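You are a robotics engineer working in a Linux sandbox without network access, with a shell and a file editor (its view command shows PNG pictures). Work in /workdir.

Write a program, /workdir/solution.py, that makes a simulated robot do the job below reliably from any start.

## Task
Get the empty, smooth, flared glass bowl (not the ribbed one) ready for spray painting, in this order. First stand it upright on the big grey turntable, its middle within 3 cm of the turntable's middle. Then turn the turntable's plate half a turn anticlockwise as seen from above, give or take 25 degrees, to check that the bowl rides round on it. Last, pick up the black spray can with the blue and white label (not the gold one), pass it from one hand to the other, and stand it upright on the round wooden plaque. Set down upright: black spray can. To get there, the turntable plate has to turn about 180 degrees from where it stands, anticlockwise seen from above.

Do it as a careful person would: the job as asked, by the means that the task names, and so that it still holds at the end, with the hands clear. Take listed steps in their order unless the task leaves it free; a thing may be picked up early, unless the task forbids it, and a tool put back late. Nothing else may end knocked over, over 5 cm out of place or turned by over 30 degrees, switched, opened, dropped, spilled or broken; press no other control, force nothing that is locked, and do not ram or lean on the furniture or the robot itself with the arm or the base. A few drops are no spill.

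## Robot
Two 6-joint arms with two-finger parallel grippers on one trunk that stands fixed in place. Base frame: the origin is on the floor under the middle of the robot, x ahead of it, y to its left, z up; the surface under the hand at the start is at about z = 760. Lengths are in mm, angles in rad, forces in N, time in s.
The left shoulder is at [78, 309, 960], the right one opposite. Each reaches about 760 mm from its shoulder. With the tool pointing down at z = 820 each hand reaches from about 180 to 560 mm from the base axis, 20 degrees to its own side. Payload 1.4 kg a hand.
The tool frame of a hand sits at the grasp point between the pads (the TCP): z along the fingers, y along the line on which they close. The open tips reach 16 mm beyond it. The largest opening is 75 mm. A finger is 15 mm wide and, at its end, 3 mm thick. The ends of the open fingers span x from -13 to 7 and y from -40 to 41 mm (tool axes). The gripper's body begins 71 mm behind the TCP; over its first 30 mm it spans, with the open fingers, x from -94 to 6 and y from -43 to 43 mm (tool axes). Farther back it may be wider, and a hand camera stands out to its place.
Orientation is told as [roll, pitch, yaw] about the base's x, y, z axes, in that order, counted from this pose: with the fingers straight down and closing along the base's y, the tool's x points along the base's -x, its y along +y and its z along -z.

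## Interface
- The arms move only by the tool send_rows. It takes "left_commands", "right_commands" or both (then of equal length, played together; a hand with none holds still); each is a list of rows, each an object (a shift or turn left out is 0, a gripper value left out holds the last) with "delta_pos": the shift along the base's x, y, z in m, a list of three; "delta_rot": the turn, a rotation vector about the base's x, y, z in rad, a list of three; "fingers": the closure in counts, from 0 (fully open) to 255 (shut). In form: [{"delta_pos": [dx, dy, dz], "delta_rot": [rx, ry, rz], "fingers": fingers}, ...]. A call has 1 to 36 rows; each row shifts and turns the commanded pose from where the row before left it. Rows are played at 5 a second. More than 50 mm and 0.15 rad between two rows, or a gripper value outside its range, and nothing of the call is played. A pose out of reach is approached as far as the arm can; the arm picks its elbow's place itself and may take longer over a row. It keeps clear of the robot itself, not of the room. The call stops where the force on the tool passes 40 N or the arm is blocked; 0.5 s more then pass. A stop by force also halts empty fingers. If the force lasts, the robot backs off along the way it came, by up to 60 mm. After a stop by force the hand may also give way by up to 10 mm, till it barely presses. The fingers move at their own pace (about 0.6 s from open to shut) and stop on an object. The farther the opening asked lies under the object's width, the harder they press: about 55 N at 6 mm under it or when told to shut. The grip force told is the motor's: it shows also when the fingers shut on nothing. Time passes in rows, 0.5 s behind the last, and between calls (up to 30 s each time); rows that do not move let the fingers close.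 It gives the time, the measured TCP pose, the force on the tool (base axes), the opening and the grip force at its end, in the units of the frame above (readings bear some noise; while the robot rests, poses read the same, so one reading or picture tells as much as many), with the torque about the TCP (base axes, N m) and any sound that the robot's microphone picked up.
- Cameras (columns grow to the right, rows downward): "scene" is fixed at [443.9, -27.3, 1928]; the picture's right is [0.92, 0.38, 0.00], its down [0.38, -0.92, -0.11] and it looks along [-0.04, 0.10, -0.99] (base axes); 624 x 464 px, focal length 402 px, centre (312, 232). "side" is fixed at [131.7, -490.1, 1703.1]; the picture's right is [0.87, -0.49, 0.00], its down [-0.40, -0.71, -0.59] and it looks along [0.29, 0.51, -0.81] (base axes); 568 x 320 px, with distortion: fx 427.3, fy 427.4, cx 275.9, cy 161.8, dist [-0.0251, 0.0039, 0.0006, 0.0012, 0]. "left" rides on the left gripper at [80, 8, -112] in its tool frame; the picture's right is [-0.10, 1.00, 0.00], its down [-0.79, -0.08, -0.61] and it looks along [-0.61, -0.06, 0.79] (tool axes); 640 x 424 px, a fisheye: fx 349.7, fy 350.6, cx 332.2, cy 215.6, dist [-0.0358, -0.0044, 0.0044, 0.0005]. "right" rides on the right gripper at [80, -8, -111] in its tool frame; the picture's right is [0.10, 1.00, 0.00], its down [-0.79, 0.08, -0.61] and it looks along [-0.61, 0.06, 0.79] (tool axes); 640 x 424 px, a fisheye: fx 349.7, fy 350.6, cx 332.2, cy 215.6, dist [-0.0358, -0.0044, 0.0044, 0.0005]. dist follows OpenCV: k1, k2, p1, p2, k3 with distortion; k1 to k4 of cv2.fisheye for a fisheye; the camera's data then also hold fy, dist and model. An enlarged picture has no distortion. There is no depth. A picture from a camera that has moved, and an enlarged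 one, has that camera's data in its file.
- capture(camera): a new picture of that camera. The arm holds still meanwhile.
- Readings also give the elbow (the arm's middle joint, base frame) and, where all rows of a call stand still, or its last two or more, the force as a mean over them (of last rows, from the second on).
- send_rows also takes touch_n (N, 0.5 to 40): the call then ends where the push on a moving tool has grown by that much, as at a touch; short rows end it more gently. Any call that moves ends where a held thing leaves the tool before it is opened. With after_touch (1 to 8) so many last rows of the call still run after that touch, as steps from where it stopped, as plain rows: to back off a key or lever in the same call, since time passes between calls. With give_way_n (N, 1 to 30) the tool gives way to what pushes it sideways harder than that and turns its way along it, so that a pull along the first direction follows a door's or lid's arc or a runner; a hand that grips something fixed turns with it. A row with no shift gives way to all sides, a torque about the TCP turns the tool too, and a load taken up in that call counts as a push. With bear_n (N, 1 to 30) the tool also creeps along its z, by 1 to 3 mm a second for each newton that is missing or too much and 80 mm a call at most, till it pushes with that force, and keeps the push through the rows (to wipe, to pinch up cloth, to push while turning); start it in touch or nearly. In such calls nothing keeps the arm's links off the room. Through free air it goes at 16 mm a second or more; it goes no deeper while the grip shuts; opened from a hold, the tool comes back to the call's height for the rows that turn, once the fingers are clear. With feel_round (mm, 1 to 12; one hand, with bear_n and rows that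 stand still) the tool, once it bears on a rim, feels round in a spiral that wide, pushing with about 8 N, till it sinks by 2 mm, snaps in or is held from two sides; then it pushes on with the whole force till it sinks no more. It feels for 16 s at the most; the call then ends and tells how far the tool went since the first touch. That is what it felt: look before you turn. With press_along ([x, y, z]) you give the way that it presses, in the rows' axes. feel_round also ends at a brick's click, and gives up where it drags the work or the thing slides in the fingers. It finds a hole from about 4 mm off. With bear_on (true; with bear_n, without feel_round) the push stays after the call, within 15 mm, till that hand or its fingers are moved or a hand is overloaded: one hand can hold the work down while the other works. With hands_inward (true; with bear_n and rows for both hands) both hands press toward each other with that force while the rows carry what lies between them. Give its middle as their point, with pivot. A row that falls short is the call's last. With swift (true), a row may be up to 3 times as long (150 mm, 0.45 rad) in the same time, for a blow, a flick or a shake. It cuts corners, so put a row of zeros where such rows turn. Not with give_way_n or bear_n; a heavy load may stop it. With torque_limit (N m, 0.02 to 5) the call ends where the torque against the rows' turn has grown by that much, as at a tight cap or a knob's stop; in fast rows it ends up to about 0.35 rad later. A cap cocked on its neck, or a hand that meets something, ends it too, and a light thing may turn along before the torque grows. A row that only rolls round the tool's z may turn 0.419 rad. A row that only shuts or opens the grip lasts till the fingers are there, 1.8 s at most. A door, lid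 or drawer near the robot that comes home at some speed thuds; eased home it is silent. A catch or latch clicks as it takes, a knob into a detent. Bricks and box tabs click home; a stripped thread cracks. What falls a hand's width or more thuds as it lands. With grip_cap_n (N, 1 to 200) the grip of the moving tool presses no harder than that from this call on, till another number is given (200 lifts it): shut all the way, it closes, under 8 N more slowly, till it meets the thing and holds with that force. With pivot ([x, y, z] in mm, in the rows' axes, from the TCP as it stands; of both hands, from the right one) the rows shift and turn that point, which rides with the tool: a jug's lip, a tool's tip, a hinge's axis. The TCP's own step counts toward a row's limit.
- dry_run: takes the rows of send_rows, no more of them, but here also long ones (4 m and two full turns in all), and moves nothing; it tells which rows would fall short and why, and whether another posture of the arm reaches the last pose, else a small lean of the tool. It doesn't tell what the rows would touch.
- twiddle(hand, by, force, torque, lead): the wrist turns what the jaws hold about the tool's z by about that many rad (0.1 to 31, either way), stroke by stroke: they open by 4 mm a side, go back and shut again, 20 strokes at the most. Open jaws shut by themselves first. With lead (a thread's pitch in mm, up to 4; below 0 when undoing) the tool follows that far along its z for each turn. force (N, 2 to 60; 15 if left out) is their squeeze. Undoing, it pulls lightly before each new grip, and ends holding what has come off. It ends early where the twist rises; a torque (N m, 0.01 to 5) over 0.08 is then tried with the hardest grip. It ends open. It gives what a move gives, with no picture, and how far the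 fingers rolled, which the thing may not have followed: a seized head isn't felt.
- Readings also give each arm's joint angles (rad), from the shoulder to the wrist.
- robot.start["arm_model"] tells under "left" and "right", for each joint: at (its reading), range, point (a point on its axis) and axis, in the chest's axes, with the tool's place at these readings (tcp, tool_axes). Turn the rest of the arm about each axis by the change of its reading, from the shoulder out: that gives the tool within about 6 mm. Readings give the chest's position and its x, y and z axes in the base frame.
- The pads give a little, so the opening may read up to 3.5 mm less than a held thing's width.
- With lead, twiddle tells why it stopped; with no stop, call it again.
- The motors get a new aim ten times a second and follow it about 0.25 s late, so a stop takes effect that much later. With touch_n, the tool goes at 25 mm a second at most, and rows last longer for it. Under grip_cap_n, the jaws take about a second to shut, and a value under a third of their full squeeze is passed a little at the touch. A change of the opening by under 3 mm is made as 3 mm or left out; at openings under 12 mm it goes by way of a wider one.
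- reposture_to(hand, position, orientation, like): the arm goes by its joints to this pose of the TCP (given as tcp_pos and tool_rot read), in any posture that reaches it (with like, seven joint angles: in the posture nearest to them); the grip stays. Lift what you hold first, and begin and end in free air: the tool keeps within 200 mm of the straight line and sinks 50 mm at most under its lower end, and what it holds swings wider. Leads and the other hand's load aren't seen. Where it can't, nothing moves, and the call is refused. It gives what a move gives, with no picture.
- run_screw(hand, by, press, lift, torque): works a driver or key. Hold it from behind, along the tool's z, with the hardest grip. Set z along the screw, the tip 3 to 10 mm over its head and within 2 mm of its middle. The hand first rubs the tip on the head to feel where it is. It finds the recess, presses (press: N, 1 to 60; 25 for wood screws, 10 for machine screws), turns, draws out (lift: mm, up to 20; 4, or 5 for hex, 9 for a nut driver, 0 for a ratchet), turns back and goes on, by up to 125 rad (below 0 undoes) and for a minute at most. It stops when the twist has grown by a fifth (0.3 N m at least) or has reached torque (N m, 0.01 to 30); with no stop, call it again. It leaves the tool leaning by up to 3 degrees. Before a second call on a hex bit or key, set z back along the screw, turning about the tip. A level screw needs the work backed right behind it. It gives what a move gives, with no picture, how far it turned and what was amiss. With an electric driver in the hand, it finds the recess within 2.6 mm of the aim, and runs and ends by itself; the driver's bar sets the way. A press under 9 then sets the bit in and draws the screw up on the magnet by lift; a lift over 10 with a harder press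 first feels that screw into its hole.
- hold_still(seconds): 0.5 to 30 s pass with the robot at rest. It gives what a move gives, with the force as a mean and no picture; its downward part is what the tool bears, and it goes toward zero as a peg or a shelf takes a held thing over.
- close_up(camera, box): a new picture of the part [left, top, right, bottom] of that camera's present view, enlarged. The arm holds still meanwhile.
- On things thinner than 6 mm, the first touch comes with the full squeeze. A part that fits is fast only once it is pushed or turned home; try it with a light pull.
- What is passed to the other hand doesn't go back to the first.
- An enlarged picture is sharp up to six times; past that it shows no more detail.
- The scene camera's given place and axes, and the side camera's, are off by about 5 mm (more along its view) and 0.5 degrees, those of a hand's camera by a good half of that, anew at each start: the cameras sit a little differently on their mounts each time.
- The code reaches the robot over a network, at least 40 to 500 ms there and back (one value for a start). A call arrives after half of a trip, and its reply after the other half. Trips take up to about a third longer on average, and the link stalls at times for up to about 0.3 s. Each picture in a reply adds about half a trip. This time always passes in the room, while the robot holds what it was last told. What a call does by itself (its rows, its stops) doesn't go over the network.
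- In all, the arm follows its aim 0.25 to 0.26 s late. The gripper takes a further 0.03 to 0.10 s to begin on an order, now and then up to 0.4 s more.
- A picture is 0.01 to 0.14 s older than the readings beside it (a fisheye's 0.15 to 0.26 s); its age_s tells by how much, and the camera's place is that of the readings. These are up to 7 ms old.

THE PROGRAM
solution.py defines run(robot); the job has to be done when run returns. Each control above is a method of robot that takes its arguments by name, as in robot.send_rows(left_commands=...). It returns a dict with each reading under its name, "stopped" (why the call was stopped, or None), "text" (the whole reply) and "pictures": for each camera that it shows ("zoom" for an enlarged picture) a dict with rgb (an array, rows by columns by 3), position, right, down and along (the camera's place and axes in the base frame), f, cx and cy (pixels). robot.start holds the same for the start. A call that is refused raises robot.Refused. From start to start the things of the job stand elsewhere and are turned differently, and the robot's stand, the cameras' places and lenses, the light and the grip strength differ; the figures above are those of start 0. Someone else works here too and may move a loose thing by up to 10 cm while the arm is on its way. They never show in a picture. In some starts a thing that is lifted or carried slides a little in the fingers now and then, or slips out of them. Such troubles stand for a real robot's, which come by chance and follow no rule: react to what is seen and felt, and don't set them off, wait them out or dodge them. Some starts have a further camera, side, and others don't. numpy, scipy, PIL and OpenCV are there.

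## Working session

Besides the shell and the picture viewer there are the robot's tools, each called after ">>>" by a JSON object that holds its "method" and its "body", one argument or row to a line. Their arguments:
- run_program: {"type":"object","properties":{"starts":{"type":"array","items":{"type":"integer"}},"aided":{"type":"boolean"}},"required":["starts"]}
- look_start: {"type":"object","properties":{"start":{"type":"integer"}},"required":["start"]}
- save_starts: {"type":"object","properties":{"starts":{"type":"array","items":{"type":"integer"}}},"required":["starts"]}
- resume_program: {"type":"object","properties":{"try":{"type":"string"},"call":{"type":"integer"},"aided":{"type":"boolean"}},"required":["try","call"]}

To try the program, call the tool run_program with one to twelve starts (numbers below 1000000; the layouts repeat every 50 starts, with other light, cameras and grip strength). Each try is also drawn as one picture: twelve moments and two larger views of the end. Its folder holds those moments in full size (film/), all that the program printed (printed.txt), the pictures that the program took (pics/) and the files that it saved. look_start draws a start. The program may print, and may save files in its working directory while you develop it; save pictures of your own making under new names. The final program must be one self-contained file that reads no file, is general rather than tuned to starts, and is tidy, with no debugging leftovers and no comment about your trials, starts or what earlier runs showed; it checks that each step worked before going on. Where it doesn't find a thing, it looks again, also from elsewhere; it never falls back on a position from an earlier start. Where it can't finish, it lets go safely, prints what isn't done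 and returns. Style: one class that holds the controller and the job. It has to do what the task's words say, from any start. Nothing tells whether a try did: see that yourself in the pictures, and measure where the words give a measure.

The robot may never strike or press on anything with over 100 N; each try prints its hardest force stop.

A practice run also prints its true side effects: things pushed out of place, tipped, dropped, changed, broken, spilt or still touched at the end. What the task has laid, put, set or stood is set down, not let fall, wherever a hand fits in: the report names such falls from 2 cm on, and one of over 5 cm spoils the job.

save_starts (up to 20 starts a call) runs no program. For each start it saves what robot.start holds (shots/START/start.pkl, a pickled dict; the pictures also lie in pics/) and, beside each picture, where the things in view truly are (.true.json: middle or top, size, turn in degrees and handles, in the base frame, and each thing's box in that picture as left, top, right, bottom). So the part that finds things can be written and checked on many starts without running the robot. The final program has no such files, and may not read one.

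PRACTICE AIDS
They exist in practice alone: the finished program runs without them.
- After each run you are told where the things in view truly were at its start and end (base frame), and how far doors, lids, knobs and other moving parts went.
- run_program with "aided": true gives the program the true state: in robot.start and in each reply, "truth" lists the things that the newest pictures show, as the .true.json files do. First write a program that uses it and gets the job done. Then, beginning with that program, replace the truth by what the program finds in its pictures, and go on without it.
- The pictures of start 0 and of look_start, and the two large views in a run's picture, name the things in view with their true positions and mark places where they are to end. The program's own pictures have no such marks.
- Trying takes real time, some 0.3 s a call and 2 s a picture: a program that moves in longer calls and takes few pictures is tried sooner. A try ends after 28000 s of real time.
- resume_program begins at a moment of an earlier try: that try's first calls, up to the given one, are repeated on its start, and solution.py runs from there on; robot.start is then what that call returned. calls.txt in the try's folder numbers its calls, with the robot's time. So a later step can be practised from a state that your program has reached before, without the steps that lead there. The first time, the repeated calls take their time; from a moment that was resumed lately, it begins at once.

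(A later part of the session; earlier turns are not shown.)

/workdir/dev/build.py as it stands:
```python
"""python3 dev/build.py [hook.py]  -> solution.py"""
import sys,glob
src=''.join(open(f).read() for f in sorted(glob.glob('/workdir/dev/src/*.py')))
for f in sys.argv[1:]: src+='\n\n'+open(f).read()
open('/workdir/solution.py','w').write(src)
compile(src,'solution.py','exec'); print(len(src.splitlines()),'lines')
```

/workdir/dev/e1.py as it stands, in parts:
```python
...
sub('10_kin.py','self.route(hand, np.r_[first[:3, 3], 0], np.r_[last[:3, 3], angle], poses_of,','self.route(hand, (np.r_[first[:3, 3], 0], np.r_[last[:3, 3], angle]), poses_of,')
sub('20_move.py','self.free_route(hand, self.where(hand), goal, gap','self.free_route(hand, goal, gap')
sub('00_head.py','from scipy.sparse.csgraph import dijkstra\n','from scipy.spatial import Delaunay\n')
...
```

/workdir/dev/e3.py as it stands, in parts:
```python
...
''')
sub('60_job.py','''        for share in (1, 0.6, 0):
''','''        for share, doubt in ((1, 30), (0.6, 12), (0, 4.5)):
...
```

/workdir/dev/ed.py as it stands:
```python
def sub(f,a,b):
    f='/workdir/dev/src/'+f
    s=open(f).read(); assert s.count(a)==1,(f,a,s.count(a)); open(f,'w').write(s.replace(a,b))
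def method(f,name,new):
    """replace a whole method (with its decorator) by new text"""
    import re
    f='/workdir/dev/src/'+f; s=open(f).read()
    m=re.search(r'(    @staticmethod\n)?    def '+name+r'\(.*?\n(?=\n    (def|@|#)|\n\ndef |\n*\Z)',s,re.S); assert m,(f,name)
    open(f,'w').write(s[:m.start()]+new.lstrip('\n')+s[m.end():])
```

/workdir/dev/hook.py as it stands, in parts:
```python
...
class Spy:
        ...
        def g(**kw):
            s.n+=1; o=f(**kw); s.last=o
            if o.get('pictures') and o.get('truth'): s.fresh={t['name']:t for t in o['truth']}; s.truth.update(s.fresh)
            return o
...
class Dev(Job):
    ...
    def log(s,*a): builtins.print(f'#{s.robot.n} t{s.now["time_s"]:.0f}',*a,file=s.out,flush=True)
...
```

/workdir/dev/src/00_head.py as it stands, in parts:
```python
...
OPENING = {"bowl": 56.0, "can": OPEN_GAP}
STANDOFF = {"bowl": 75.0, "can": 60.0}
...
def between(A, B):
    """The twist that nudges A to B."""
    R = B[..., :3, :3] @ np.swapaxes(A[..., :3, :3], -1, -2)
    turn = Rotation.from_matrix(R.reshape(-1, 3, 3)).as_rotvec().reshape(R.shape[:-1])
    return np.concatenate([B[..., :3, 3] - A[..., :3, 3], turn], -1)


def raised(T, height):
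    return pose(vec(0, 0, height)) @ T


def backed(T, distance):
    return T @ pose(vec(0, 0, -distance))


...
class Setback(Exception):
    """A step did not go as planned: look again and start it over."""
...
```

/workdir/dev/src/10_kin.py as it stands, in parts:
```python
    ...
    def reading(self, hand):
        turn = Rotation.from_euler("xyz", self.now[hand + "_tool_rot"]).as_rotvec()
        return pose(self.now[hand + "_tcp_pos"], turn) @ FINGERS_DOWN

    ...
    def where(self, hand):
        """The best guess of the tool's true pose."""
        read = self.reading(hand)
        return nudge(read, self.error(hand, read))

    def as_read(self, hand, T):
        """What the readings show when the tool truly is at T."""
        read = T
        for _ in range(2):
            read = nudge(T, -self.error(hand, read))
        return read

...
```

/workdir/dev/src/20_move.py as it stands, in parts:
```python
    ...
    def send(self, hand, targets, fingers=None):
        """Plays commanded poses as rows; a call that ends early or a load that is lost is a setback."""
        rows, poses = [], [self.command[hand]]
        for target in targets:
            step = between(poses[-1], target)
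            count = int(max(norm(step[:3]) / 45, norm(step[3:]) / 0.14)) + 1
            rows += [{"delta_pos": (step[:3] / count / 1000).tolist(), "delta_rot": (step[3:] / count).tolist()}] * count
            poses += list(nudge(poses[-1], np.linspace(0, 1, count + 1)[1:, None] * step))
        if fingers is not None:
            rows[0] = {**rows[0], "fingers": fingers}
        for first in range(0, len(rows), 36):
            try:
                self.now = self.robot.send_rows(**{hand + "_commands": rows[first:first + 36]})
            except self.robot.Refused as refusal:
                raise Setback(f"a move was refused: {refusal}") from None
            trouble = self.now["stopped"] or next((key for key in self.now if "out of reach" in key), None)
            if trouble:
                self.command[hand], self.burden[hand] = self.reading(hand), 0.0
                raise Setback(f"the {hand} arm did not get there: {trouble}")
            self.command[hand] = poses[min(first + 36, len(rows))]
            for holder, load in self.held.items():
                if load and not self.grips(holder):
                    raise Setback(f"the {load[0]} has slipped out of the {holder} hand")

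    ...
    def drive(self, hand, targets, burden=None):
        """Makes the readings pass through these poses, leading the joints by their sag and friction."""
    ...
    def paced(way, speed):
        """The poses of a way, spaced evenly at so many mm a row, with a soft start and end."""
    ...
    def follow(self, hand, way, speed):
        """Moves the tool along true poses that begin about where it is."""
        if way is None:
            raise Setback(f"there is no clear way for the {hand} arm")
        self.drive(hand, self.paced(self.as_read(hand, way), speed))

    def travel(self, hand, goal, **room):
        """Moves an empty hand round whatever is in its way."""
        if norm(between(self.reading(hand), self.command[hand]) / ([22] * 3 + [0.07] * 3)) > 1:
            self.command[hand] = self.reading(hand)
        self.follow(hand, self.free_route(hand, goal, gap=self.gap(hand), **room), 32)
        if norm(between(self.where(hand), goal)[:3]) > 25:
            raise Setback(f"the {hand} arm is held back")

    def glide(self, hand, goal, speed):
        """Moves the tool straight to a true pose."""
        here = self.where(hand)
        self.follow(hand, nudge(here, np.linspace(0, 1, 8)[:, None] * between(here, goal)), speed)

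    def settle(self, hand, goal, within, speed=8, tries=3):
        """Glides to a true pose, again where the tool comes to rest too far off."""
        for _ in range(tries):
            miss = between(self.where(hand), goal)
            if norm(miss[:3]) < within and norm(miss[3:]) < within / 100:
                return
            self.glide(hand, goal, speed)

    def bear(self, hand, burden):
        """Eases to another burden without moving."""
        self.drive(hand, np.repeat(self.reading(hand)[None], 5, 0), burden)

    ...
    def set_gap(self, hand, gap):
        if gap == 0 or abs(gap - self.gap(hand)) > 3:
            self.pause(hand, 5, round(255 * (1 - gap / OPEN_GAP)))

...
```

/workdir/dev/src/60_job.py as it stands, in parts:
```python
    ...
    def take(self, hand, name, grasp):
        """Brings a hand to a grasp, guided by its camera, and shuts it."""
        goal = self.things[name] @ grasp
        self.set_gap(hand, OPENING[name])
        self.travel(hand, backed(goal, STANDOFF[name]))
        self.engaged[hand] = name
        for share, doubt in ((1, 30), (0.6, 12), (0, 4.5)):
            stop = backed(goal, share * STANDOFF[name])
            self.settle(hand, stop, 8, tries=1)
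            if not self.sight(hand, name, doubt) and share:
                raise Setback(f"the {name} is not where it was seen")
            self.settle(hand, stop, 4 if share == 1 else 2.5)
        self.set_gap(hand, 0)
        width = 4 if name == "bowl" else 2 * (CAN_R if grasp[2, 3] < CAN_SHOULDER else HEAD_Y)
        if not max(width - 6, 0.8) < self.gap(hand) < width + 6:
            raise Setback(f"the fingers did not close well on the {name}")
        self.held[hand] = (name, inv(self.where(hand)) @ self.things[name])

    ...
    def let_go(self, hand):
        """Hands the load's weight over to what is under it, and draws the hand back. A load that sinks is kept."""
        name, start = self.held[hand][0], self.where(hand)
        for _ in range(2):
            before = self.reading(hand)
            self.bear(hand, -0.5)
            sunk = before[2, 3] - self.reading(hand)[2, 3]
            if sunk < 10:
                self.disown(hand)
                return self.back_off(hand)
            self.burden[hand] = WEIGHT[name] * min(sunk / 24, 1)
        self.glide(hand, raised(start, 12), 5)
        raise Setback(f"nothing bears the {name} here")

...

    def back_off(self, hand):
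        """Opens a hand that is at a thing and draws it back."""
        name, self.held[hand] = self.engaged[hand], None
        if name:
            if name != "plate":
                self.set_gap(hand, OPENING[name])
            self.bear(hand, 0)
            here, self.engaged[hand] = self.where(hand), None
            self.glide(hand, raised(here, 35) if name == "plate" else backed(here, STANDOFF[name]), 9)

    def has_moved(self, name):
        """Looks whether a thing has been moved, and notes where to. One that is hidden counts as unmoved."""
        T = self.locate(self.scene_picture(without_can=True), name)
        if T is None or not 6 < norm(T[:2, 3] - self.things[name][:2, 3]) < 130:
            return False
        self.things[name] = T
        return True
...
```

```bash
cd /workdir/runs; grep -h -A6 'r 7r.*out of reach' 016_start35/log.txt | cut -c1-130; grep -h 'out of reach' 016_start35/log.txt 017_start22/log.txt | grep -v SAY | cut -c120-700; grep -B14 'SAY Setback' 017_start22/log.txt | head -9 | cut -c1-170;  grep -A5 '^#58' 017_start22/log.txt | cut -c1-130|head -3; grep -A3 '^#66' 017_start22/log.txt | cut -c1-130; echo; sed -n '/^#168/,/^#195/p' 017_start26/log.txt | grep -v 'INSPECT [pb]l*[ao][tw]' | cut -c1-170
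```

```text
#199 t367   r 7r  at [449. 242. 921.] miss [ 0.8 -0.1  1.8] [ 0.3 -0.1 -0.1] B0.0/5.0 F [-1. -1. -2.] w 62.4 the right arm did not
#199 t367 SAY Setback: the right arm did not get there: right hand out of reach, approached as far as the arm can.
#200 t369   l 5r  at [ 428.  231. 1011.] miss [0.2 0.1 0.6] [-0.1 -0.   0.1] B5.5/5.1 F [ 0. -0. -5.] w 37.8  
#201 t371   r 5r f0 at [451. 244. 930.] moved [1.2 2.2 9.2] [ 2.3 -0.8  0.1] B0.0/-2.0 F [-0.  1. -3.] w 74.9  
#202 t372   r 5r  at [451. 244. 931.] miss [0.1 0.  0.4] [ 0.1 -0.  -0.1] B0.0/-2.0 F [-1.  1. -2.] w 74.9  
#203 t376   r 13r  at [386. 232. 957.] miss [ 5.   2.3 20.8] [ 3.4 -1.5  0.2] B0.0/-4.2 F [ 4.  9. -4.] w 74.9  
#204 t383   r 30r  at [ 571. -342. 1033.] miss [-1.9 -0.8  4.6] [ 0.3 -0.6 -0.4] B0.0/-0.1 F [ 1.  0. -4.] w 74.9  
arm did not get there: right hand out of reach, approached as far as the arm can {'right hand out of reach, approached as far as the arm can': 'row 5 (row 5: the arm would meet the other arm; short by 6.0 mm and 0.017 rad)'}
ght arm did not get there: right hand out of reach, approached as far as the arm can {'right hand out of reach, approached as far as the arm can': "row 1 (row 1: the arm can't take that pose from this posture; short by 0.0 mm and 0.052 rad)"}
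#43 t100   r 3r  at [552.  65. 880.] miss [-0.1 -2.1 -5.4] [-0.5  0.2 -0.2] B4.7/4.3 F [ 5.  3. -4.] w 3.9  
#44 t102   r 3r  at [549.  65. 877.] miss [-2.5 -1.9 -8.8] [-0.7  0.6 -0.1] B4.7/4.2 F [-6. -4. -5.] w 3.9  
#44 t102 DELIVER right plate
#46 t102 INSPECT plate sup 0.90 at [ 624.9 -138.6  786. ] | vs true [-3.1  3.4  0. ] tilt 0.0/None z0
#46 t102 BRING right [ 624.7 -138.4  786. ]z[-0.  0. 10.]
#47 t109   r 24r  at [ 553. -166.  908.] miss [ 0.3  1.6 -3.3] [-0.2  0.   0.1] B4.7/4.1 F [ 3.  1. -4.] w 2.8  
#49 t110 SIGHT right plate sup 0.79 change [-3.5  5.   1.8] [-0.1  0.   0.2] err [ -5.3   2.3 -14.9] [-1.8  4.1  0.7] | vs true [-3.3  3.6  0. ] tilt 0.0/None z0
#49 t110 SET_DOWN right 
#51 t112 LOAD right bowl sup 0.79 change [-11.2   1.9  -8.7] [-2.8  2.8  0.1] | vs true [-17.2  -3.   11.6] tilt 5.1/3 z782.0
#58 t134   r 25r  at [ 125. -553. 1106.] miss [ -8.8  -1.  -16. ] [-0.2  0.1 -0.1] B0.0/-4.7 F [ 1.  1. -3.] w 55.4  
#58 t134 SURVEY
#60 t134 INSPECT plate sup 0.83 at [ 624.5 -138.   786. ] | vs true [-3.5  4.   0. ] tilt 0.0/None z0
#66 t148   r 8r  at [ 530. -171.  938.] miss [-2.3 -0.1 -5.1] [-0.2 -0.3 -0. ] B0.0/-4.8 F [-4. -2. -2.] w 55.4  
#68 t149 SIGHT right bowl sup 0.78 change [3.3 1.7 0.2] [0.6 0.4 0. ] err [  1.2  -1.8 -16.5] [-2.1  4.1  0.6] | vs true [-2.3  2.
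#69 t151   r 1r  at [ 529. -172.  941.] miss [ 0.3  0.2 -1.7] [ 0.   0.  -0.2] B0.0/-4.7 F [ 1. -0. -2.] w 55.4  
#70 t153   r 9r  at [ 544. -168.  918.] miss [-2.7 -0.3 -1.2] [-0.3 -0.   0. ] B0.0/-4.0 F [-5. -2.  0.] w 55.4  

#168 t311   l 5r f0 at [ 336.   92. 1009.] moved [-0.1 -0.1  0. ] [0. 0. 0.] B0.0/0.4 F [ 3. -2.  0.] w 74.5  
#169 t312   l 5r  at [ 336.   92. 1009.] miss [0. 0. 0.] [0. 0. 0.] B0.0/0.4 F [ 2. -1.  1.] w 74.5  
#170 t315   l 12r  at [ 321.  120. 1056.] miss [-0.1  0.2 -3.3] [ 0.1  0.1 -0.1] B0.0/-0.6 F [-0. -1. -2.] w 74.5  
#171 t321   l 26r  at [ 140.  543. 1111.] miss [0.3 0.2 0.8] [ 0.6  0.1 -0.3] B0.0/-1.1 F [ 2. -0. -2.] w 74.5  
#173 t322 LOAD right can sup 0.85 change [ 6.4 -3.7 -0.6] [-1.  -1.9 -1.3] | vs true [ 6.7 -8.4  3.8] tilt 2.0/2 z784.0 dyaw 1
#173 t322 DELIVER right plaque
#175 t322 INSPECT plaque sup 0.60 at [292.5 -86.9 760. ] | vs true [  6.5 -13.9   0. ] tilt 0.0/0 z760.0
#175 t322 BRING right [292.5 -87.  772. ]z[ 0.  0. 10.]
#176 t326   r 17r  at [276. -64. 930.] miss [-3.3  0.2 -2.2] [-0.8  0.2  0.3] B5.5/6.8 F [ 4.  1. -5.] w 65.1  
#178 t327 SIGHT right plaque sup 0.26 REJECTED change [0. 0. 0.] [0. 0. 0.] err [  4.6 -10.7  -1.5] [-0.8  1.3 -0.2] | vs true [  6.5 -14.    0. ] tilt 0.0/0 z760.0
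#180 t327 INSPECT plaque sup 0.63 at [292.1 -85.9 760. ] | vs true [  6.1 -12.9   0. ] tilt 0.0/0 z760.0
#180 t327 SET_DOWN right 
#182 t329 LOAD right can sup 0.83 change [-1.5 -1.8  0. ] [-0.5  0.5 -0.2] | vs true [  8.2 -14.    2.3] tilt 2.5/0 z797.0 dyaw 0
#183 t331   r 8r  at [284. -67. 915.] miss [-0.7 -0.1  0.6] [ 0.  -0.3 -0.1] B5.5/6.7 F [-3.  1. -2.] w 64.7  
#184 t334   r 10r  at [286. -66. 908.] miss [2.6 0.5 6.2] [ 1.4 -0.2 -0.4] B5.5/4.6 F [ 1. -2.  1.] w 64.7  
#184 t334 LET_GO right
#185 t335   r 5r  at [287. -65. 908.] miss [ 0.8  1.1 -0.5] [ 0.3  0.7 -0. ] B-0.5/-2.0 F [ 4. -2.  4.] w 64.7  
#186 t338   r 5r f0 at [287. -66. 908.] moved [ 0.5 -0.5  0.4] [ 0.1  0.2 -0.2] B-0.5/-1.9 F [-1.  0.  0.] w 74.5  
#187 t340   r 5r  at [284. -68. 904.] miss [-3.6 -2.2 -4.2] [-0.8 -0.4  0.2] B0.0/-0.3 F [-2.  1.  2.] w 74.8  
#188 t342   r 12r  at [ 301. -122.  923.] miss [0.1 0.2 0.7] [ 0.4  0.1 -0.1] B0.0/-0.7 F [-5.  4.  2.] w 74.5  
#189 t348   r 25r  at [ 133. -519. 1107.] miss [-0.1  2.3  0.4] [0.2 0.1 0. ] B0.0/0.7 F [ 2.  0. -3.] w 74.5  
#189 t348 SURVEY
#192 t348 INSPECT plaque sup 0.53 at [291.5 -85.9 760. ] | vs true [  5.5 -12.9   0. ] tilt 0.0/0 z760.0
#194 t348 INSPECT can sup 0.73 at [ 300.7 -104.9  772. ] | vs true [  5.7 -11.9   0.5] tilt 0.0/0 z772.0 dyaw -0
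#195 t348 TURN 179.9 true 180.0 left 1
```

```bash
cd /workdir/dev; cat > st2.py <<'E'
import re,glob,sys,numpy as np,pickle
np.set_printoptions(precision=0,suppress=True)
arr=lambda s:np.array(s.split(),float)
for f in sorted(sum([glob.glob(f'/workdir/runs/{p}*/log.txt') for p in sys.argv[1:]],[])):
    L=open(f).read().split('\n'); D={d[0]:d for d in pickle.load(open(f[:-7]+'dump.pkl','rb'))}
    for i,l in enumerate(L):
        if 'LET_GO' not in l: continue
        k=max(j for j in range(i) if ' LOAD ' in L[j])
        if ' can ' not in L[k]: continue
        d=D[int(L[k].split()[0][1:])]; t0=np.array(d[8]['black spray paint can']['centre']); tilt=d[8]['black spray paint can']['tilt']; hand=d[1]
        T=d[3]['tool']; g=np.linalg.inv(d[5][hand][1]); p0=np.array(d[2][hand+'_tcp_pos'])
        n=next((j for j in range(i,len(L)) if 'INSPECT can' in L[j]),None)
        if n is None: continue
        m=re.search(r'at \[(.*?)\] \| vs true \[(.*?)\]',L[n]); t1=arr(m[1])-arr(m[2])
        at=[arr(re.search(r'at \[(.*?)\]',x)[1]) for x in L[i+1:i+6] if ' at [' in x]
        R=T[:3,:3]; a=R[:2,2]/np.linalg.norm(R[:2,2]); b=R[:2,1]/np.linalg.norm(R[:2,1]); M=np.array([a,b])
        print(f.split('/')[3],f'h{g[2,3]:.0f}',f'tilt {tilt}','can shift(along,side)',M@(t1[:2]-t0[:2]-(at[0]-p0)[:2]),'hand: open',M@(at[1]-at[0])[:2],'bear',M@(at[2]-at[0])[:2],'back',M@(at[3]-at[0])[:2])
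E
python3 st2.py 015 016 017
```

```text
015_start10 h125 tilt 3 can shift(along,side) [ 9. -2.] hand: open [1. 0.] bear [-0.  1.] back [-56.  -1.]
015_start11 h128 tilt 4 can shift(along,side) [-5. -2.] hand: open [-1.  1.] bear [-1.  4.] back [-57.   3.]
015_start12 h124 tilt 1 can shift(along,side) [1. 1.] hand: open [0. 0.] bear [0. 0.] back [-55.  -1.]
015_start13 h125 tilt 2 can shift(along,side) [4. 3.] hand: open [0. 1.] bear [0. 0.] back [-57.  -3.]
015_start16 h124 tilt 2 can shift(along,side) [ 7. -0.] hand: open [ 0. -2.] bear [ 1. -1.] back [-56.  -3.]
015_start4 h124 tilt 2 can shift(along,side) [-1.  1.] hand: open [-1. -0.] bear [-1.  1.] back [-59.  -1.]
015_start5 h147 tilt 1 can shift(along,side) [-915.  -51.] hand: open [ 1. -1.] bear [1. 1.] back [-55.   1.]
015_start9 h216 tilt 0 can shift(along,side) [ 2. -2.] hand: open [0. 0.] bear [0. 0.] back [-22.   1.]
015_start9 h217 tilt 1 can shift(along,side) [1. 0.] hand: open [1. 1.] bear [1. 1.] back [-20.   3.]
015_start9 h216 tilt 1 can shift(along,side) [1. 0.] hand: open [0. 0.] bear [0. 0.] back [-20.   1.]
015_start9 h218 tilt 1 can shift(along,side) [-1.  0.] hand: open [ 1. -1.] bear [ 1. -0.] back [-19.   0.]
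015_start9 h217 tilt 1 can shift(along,side) [-20.   0.] hand: open [1. 1.] bear [0. 0.] back [-56.  -0.]
016_start21 h216 tilt 2 can shift(along,side) [ 2. -2.] hand: open [ 1. -1.] bear [ 0. -1.] back [-21.  -1.]
016_start25 h124 tilt 3 can shift(along,side) [7. 1.] hand: open [-1.  0.] bear [ 1. -1.] back [-59.  -3.]
016_start29 h123 tilt 3 can shift(along,side) [8. 3.] hand: open [0. 1.] bear [-0. -1.] back [-54.  -2.]
016_start30 h130 tilt 3 can shift(along,side) [5. 6.] hand: open [1. 1.] bear [0. 2.] back [-55.   3.]
016_start35 h216 tilt 2 can shift(along,side) [4. 4.] hand: open [0. 0.] bear [-1.  0.] back [-24.   1.]
016_start35 h126 tilt 3 can shift(along,side) [ 5. -2.] hand: open [0. 0.] bear [-0. -1.] back [-69.   2.]
016_start35 h214 tilt 2 can shift(along,side) [-14.  -3.] hand: open [0. 0.] bear [ 1. -0.] back [-56.  -1.]
016_start38 h147 tilt 2 can shift(along,side) [2. 2.] hand: open [0. 0.] bear [0. 0.] back [-56.   1.]
016_start39 h215 tilt 3 can shift(along,side) [-8. -4.] hand: open [-1. -0.] bear [-1. -1.] back [-50.   0.]
016_start39 h214 tilt 0 can shift(along,side) [-0.  2.] hand: open [ 2. -3.] bear [ 2. -4.] back [-35.  -3.]
016_start5 h145 tilt 1 can shift(along,side) [2. 2.] hand: open [0. 0.] bear [1. 0.] back [-57.  -1.]
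017_start14 h128 tilt 2 can shift(along,side) [4. 1.] hand: open [0. 1.] bear [-1.  2.] back [-56.  -1.]
017_start15 h126 tilt 1 can shift(along,side) [ 5. -2.] hand: open [0. 0.] bear [ 1. -1.] back [-56.  -3.]
017_start17 h145 tilt 1 can shift(along,side) [0. 0.] hand: open [-0. -2.] bear [ 0. -2.] back [-54.  -5.]
017_start18 h132 tilt 3 can shift(along,side) [-4.  9.] hand: open [-0. -1.] bear [-0. -1.] back [-58.   0.]
017_start19 h124 tilt 4 can shift(along,side) [ 8. -2.] hand: open [0. 0.] bear [ 1. -1.] back [-60.  -0.]
017_start20 h124 tilt 3 can shift(along,side) [4. 1.] hand: open [-1.  1.] bear [0. 0.] back [-59.  -1.]
017_start22 h215 tilt 4 can shift(along,side) [-9.  1.] hand: open [-3.  2.] bear [-4.  2.] back [-54.   1.]
017_start23 h146 tilt 2 can shift(along,side) [5. 1.] hand: open [-0. -2.] bear [-0. -2.] back [-57.   3.]
017_start24 h125 tilt 3 can shift(along,side) [5. 1.] hand: open [-1.  0.] bear [-1.  1.] back [-60.  -0.]
017_start26 h129 tilt 0 can shift(along,side) [-22.   1.] hand: open [-1. -0.] bear [-2. -4.] back [-59.  -3.]
017_start26 h215 tilt 1 can shift(along,side) [1. 0.] hand: open [0. 0.] bear [ 1. -0.] back [-30.   0.]
017_start27 h215 tilt 3 can shift(along,side) [1. 2.] hand: open [0. 0.] bear [ 2. -3.] back [-45.  -4.]
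017_start28 h125 tilt 1 can shift(along,side) [4. 1.] hand: open [0. 0.] bear [-0. -1.] back [-56.   0.]
```

```bash
cd /workdir/runs; tac 015_start9/log.txt | sed '/SET_DOWN/q' | tac | grep -v 'INSPECT [pb]l*[ao][tw]' | cut -c1-150 | head -13; echo; tac 016_start35/log.txt | sed '/SET_DOWN/q' | tac | grep -v 'INSPECT [pb]l*[ao][tw]' | cut -c1-150| head -13; tail -8 015_start9/calls.txt | cut -c1-100 | head -2
```

```text
#323 t604 SET_DOWN right 
#325 t606 LOAD right can sup 0.72 change [-1.6 11.3 -0.2] [4.6 0.7 0.2] | vs true [3.3 1.4 0.4] tilt 5.2/1 z800.0 dyaw 0
#326 t609   r 9r  at [ 372.  -52. 1014.] miss [-1.3 -0.1  0.8] [ 0.4 -0.1  0.1] B5.5/4.3 F [-0. -2. -4.] w 37.5  
#327 t612   r 10r  at [ 373.  -52. 1004.] miss [ 1.1 -0.2  2.9] [-0.2 -0.2  0.1] B5.5/6.2 F [ 1. -1. -2.] w 37.5  
#327 t612 LET_GO right
#328 t614   r 5r  at [ 374.  -53. 1001.] miss [ 0.8 -0.7 -3. ] [ 0.1  0.5 -0.5] B-0.5/-0.6 F [-2.  0.  2.] w 37.5  
#329 t616   r 5r f0 at [ 373.  -52. 1001.] moved [-0.8  0.6  0.6] [0.1 0.  0.2] B-0.5/-0.5 F [ 0. -0. -1.] w 75.1  
#330 t618   r 5r  at [ 374.  -53. 1000.] miss [ 0.8 -0.1 -0.7] [-0.1 -0.4  0. ] B0.0/-0.0 F [-0.  0.  2.] w 75.1  
#331 t621   r 12r  at [ 373. -109. 1021.] miss [-0.7 -0.8 -2.9] [-0.4  0.2  0.1] B0.0/0.8 F [-3.  1. -2.] w 75.1  
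#332 t628   r 30r  at [ 134. -545. 1118.] miss [ 0.2 -0.5  1.2] [-0.2  0.1  0.3] B0.0/-0.3 F [ 1. -2. -1.] w 75.1  
#332 t628 SURVEY
#335 t628 INSPECT plaque sup 0.60 at [381.2 -60.8 760. ] | vs true [ 0.2 -0.8  0. ] tilt 0.0/0 z760.0
#337 t628 INSPECT can sup 0.81 at [377.5 -72.7 772. ] | vs true [-0.5  0.3  0.5] tilt 0.0/0 z772.0 dyaw 0

#321 t564 SET_DOWN right 
#323 t566 LOAD right can sup 0.78 change [ 6.4  2.6 -2. ] [ 1.  -2.8  0.1] | vs true [-17.    0.7  -4. ] tilt 3.3/2 z808.0 dyaw -0
#324 t569   r 10r  at [ 521. -171. 1014.] miss [-2.9 -1.   1.6] [-0.   0.  -0.3] B5.5/6.4 F [-0. -1. -4.] w 37.4  
#325 t570   r 3r  at [ 524. -170. 1014.] miss [-0.3  0.4  1.5] [-0.   0.   0.3] B5.5/6.4 F [-2.  0. -4.] w 37.1  
#326 t573   r 12r  at [ 524. -170. 1004.] miss [-0.1  0.3  4.8] [-0.  0.  0.] B5.5/7.0 F [-3. -2. -2.] w 37.1  
#326 t573 LET_GO right
#327 t574   r 5r  at [ 522. -170.  996.] miss [-2.  -0.5 -8.8] [-0.2  1.2 -0.1] B-0.5/1.3 F [-0. -0.  0.] w 37.1  
#328 t576   r 5r f0 at [ 522. -170.  996.] moved [-0.1  0.3  0. ] [-0.   0.   0.1] B-0.5/1.3 F [ 0. -0.  1.] w 74.9  
#329 t578   r 5r  at [ 523. -170.  998.] miss [ 1.2 -0.1  2.6] [ 0.2 -0.6 -0. ] B0.0/1.2 F [-1.  0.  1.] w 74.9  
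#330 t581   r 12r  at [ 468. -184. 1023.] miss [1.8 0.3 9.1] [ 0.6 -0.9 -0.3] B0.0/0.7 F [ 3. -1. -1.] w 74.9  
#331 t588   r 31r  at [ 146. -541. 1127.] miss [-0.7 -0.5  9.2] [-0.4 -0.7 -0.8] B0.0/1.3 F [ 2.  3. -6.] w 74.9  
#331 t588 SURVEY
#334 t588 INSPECT plaque sup 0.79 at [ 500.3 -171.   760. ] | vs true [-17.7   3.    0. ] tilt 0.0/0 z760.0
331 621.2 s send_rows
332 628.0 s send_rows
```

```bash
cd /workdir/dev; sed -n '/^#162/,/^#174/p' ../runs/017_start15/log.txt | grep -E 'INSPECT|BRING' | cut -c1-120; cat > e4.py <<'E'
from ed import *
sub('20_move.py','''            trouble = self.now["stopped"] or next((key for key in self.now if "out of reach" in key), None)
            if trouble:
                self.command[hand], self.burden[hand] = self.reading(hand), 0.0
                raise Setback(f"the {hand} arm did not get there: {trouble}")
''','''            if self.now["stopped"]:
                self.command[hand], self.burden[hand] = self.reading(hand), 0.0
                raise Setback(f"the {hand} arm was stopped: {self.now['stopped']}")
''')
sub('20_move.py','''        self.drive(hand, self.paced(self.as_read(hand, way), speed))
''','''        self.drive(hand, self.paced(self.as_read(hand, way), speed))
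        if norm(between(self.where(hand), way[-1]) / ([32] * 3 + [0.2] * 3)) > 1:
            raise Setback(f"the {hand} arm is held back")
''')
sub('20_move.py','''        if norm(between(self.where(hand), goal)[:3]) > 25:
            raise Setback(f"the {hand} arm is held back")
''','')
sub('20_move.py','([22] * 3 + [0.07] * 3)','([14] * 3 + [0.06] * 3)')
sub('60_job.py','''        self.set_gap(hand, 0)
        width =''','''        if norm(between(self.where(hand), goal)[:3]) > 8:
            raise Setback(f"the {hand} hand does not get to the {name}")
        self.set_gap(hand, 0)
        width =''')
method('60_job.py','back_off','''
    def back_off(self, hand):
        """Opens a hand that is at a thing and draws it back without brushing the thing."""
        name, here = self.engaged[hand], self.where(hand)
        self.held[hand] = None
        if name in OPENING:
            self.set_gap(hand, OPENING[name])
        self.engaged[hand] = None
        if name in OPENING:
            self.bear(hand, 0)
            self.settle(hand, here, 2.5, tries=2)
            self.glide(hand, backed(here, STANDOFF[name]), 9)
        elif name:
            self.bear(hand, 0)
            self.glide(hand, raised(here, 35), 9)
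''')
E
python3 e4.py; cat > st3.py <<'E'
import re,glob,sys,numpy as np
from collections import Counter
big=[];leads=[]
for f in sorted(sum([glob.glob(f'/workdir/runs/{p}*/log.txt') for p in sys.argv[1:]],[])):
    last=''
    for l in open(f):
        m=re.search(r'miss \[(.*?)\] \[(.*?)\]',l)
        if m:
            a,b=(np.linalg.norm(np.array(x.split(),float)) for x in m.groups())
            if np.hypot(a/32,b/11.5)>0.5: print(f.split('/')[3],last,l[:130].strip())
        elif re.match(r'#\d+ t\d+ [A-Z_]{4,}',l) and not re.search('SIGHT|LOAD|INSPECT',l): last=l.split()[2]
E
python3 st3.py 016 017
```

```text
016_start35 TAKE #203 t376   r 13r  at [386. 232. 957.] miss [ 5.   2.3 20.8] [ 3.4 -1.5  0.2] B0.0/-4.2 F [ 4.  9. -4.] w 74.9
017_start22 LET_GO #57 t128   r 14r  at [ 514. -208.  932.] miss [ -8.2  -1.3 -19.3] [ 0.   0.3 -0.1] B0.0/-3.9 F [ 4.  0. -0.] w 55.4
017_start22 LET_GO #58 t134   r 25r  at [ 125. -553. 1106.] miss [ -8.8  -1.  -16. ] [-0.2  0.1 -0.1] B0.0/-4.7 F [ 1.  1. -3.] w 55.4
017_start22 TAKE #65 t146   r 31r  at [ 523. -173.  925.] miss [ -9.4  -2.1 -18.1] [-0.3  0.4 -0.5] B0.0/-3.4 F [-1. -1.  1.] w 55.4
017_start22 LET_GO #100 t207   r 31r  at [ 124. -552. 1103.] miss [ -8.9  -0.3 -17.6] [ 0.2 -0.2  0. ] B0.0/-4.6 F [ 1.  1. -4.] w 55.7
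017_start24 LIFT #140 t298   r 12r  at [ 425.  255. 1050.] miss [ 6.2  7.6 36.6] [ 5.5 -3.1 -0.2] B0.0/0.6 F [1. 0. 0.] w 0.0 the right arm did not
```

```bash
cd /workdir; grep -A14 'DELIVER.*plaque' runs/017_start15/log.txt | grep -E 'INSPECT|BRING' | cut -c1-120; python3 dev/build.py dev/hook.py
```

```text
#163 t370 INSPECT plaque sup 0.53 at [ 332.7 -136.9  760. ] | vs true [  5.7 -16.9   0. ] tilt 0.0/0 z760.0
#163 t370 BRING right [ 332.7 -136.9  772. ]z[ 0.  0. 10.]
#168 t379 INSPECT plaque sup 0.68 at [ 328.2 -129.6  760. ] | vs true [ 1.2 -9.6  0. ] tilt 0.0/0 z760.0
#168 t379 BRING right [ 328.2 -129.6  772. ]z[ 0.  0. 10.]
#173 t384 INSPECT plaque sup 0.72 at [ 328.3 -129.6  760. ] | vs true [ 1.3 -9.6  0. ] tilt 0.0/0 z760.0
1524 lines
```

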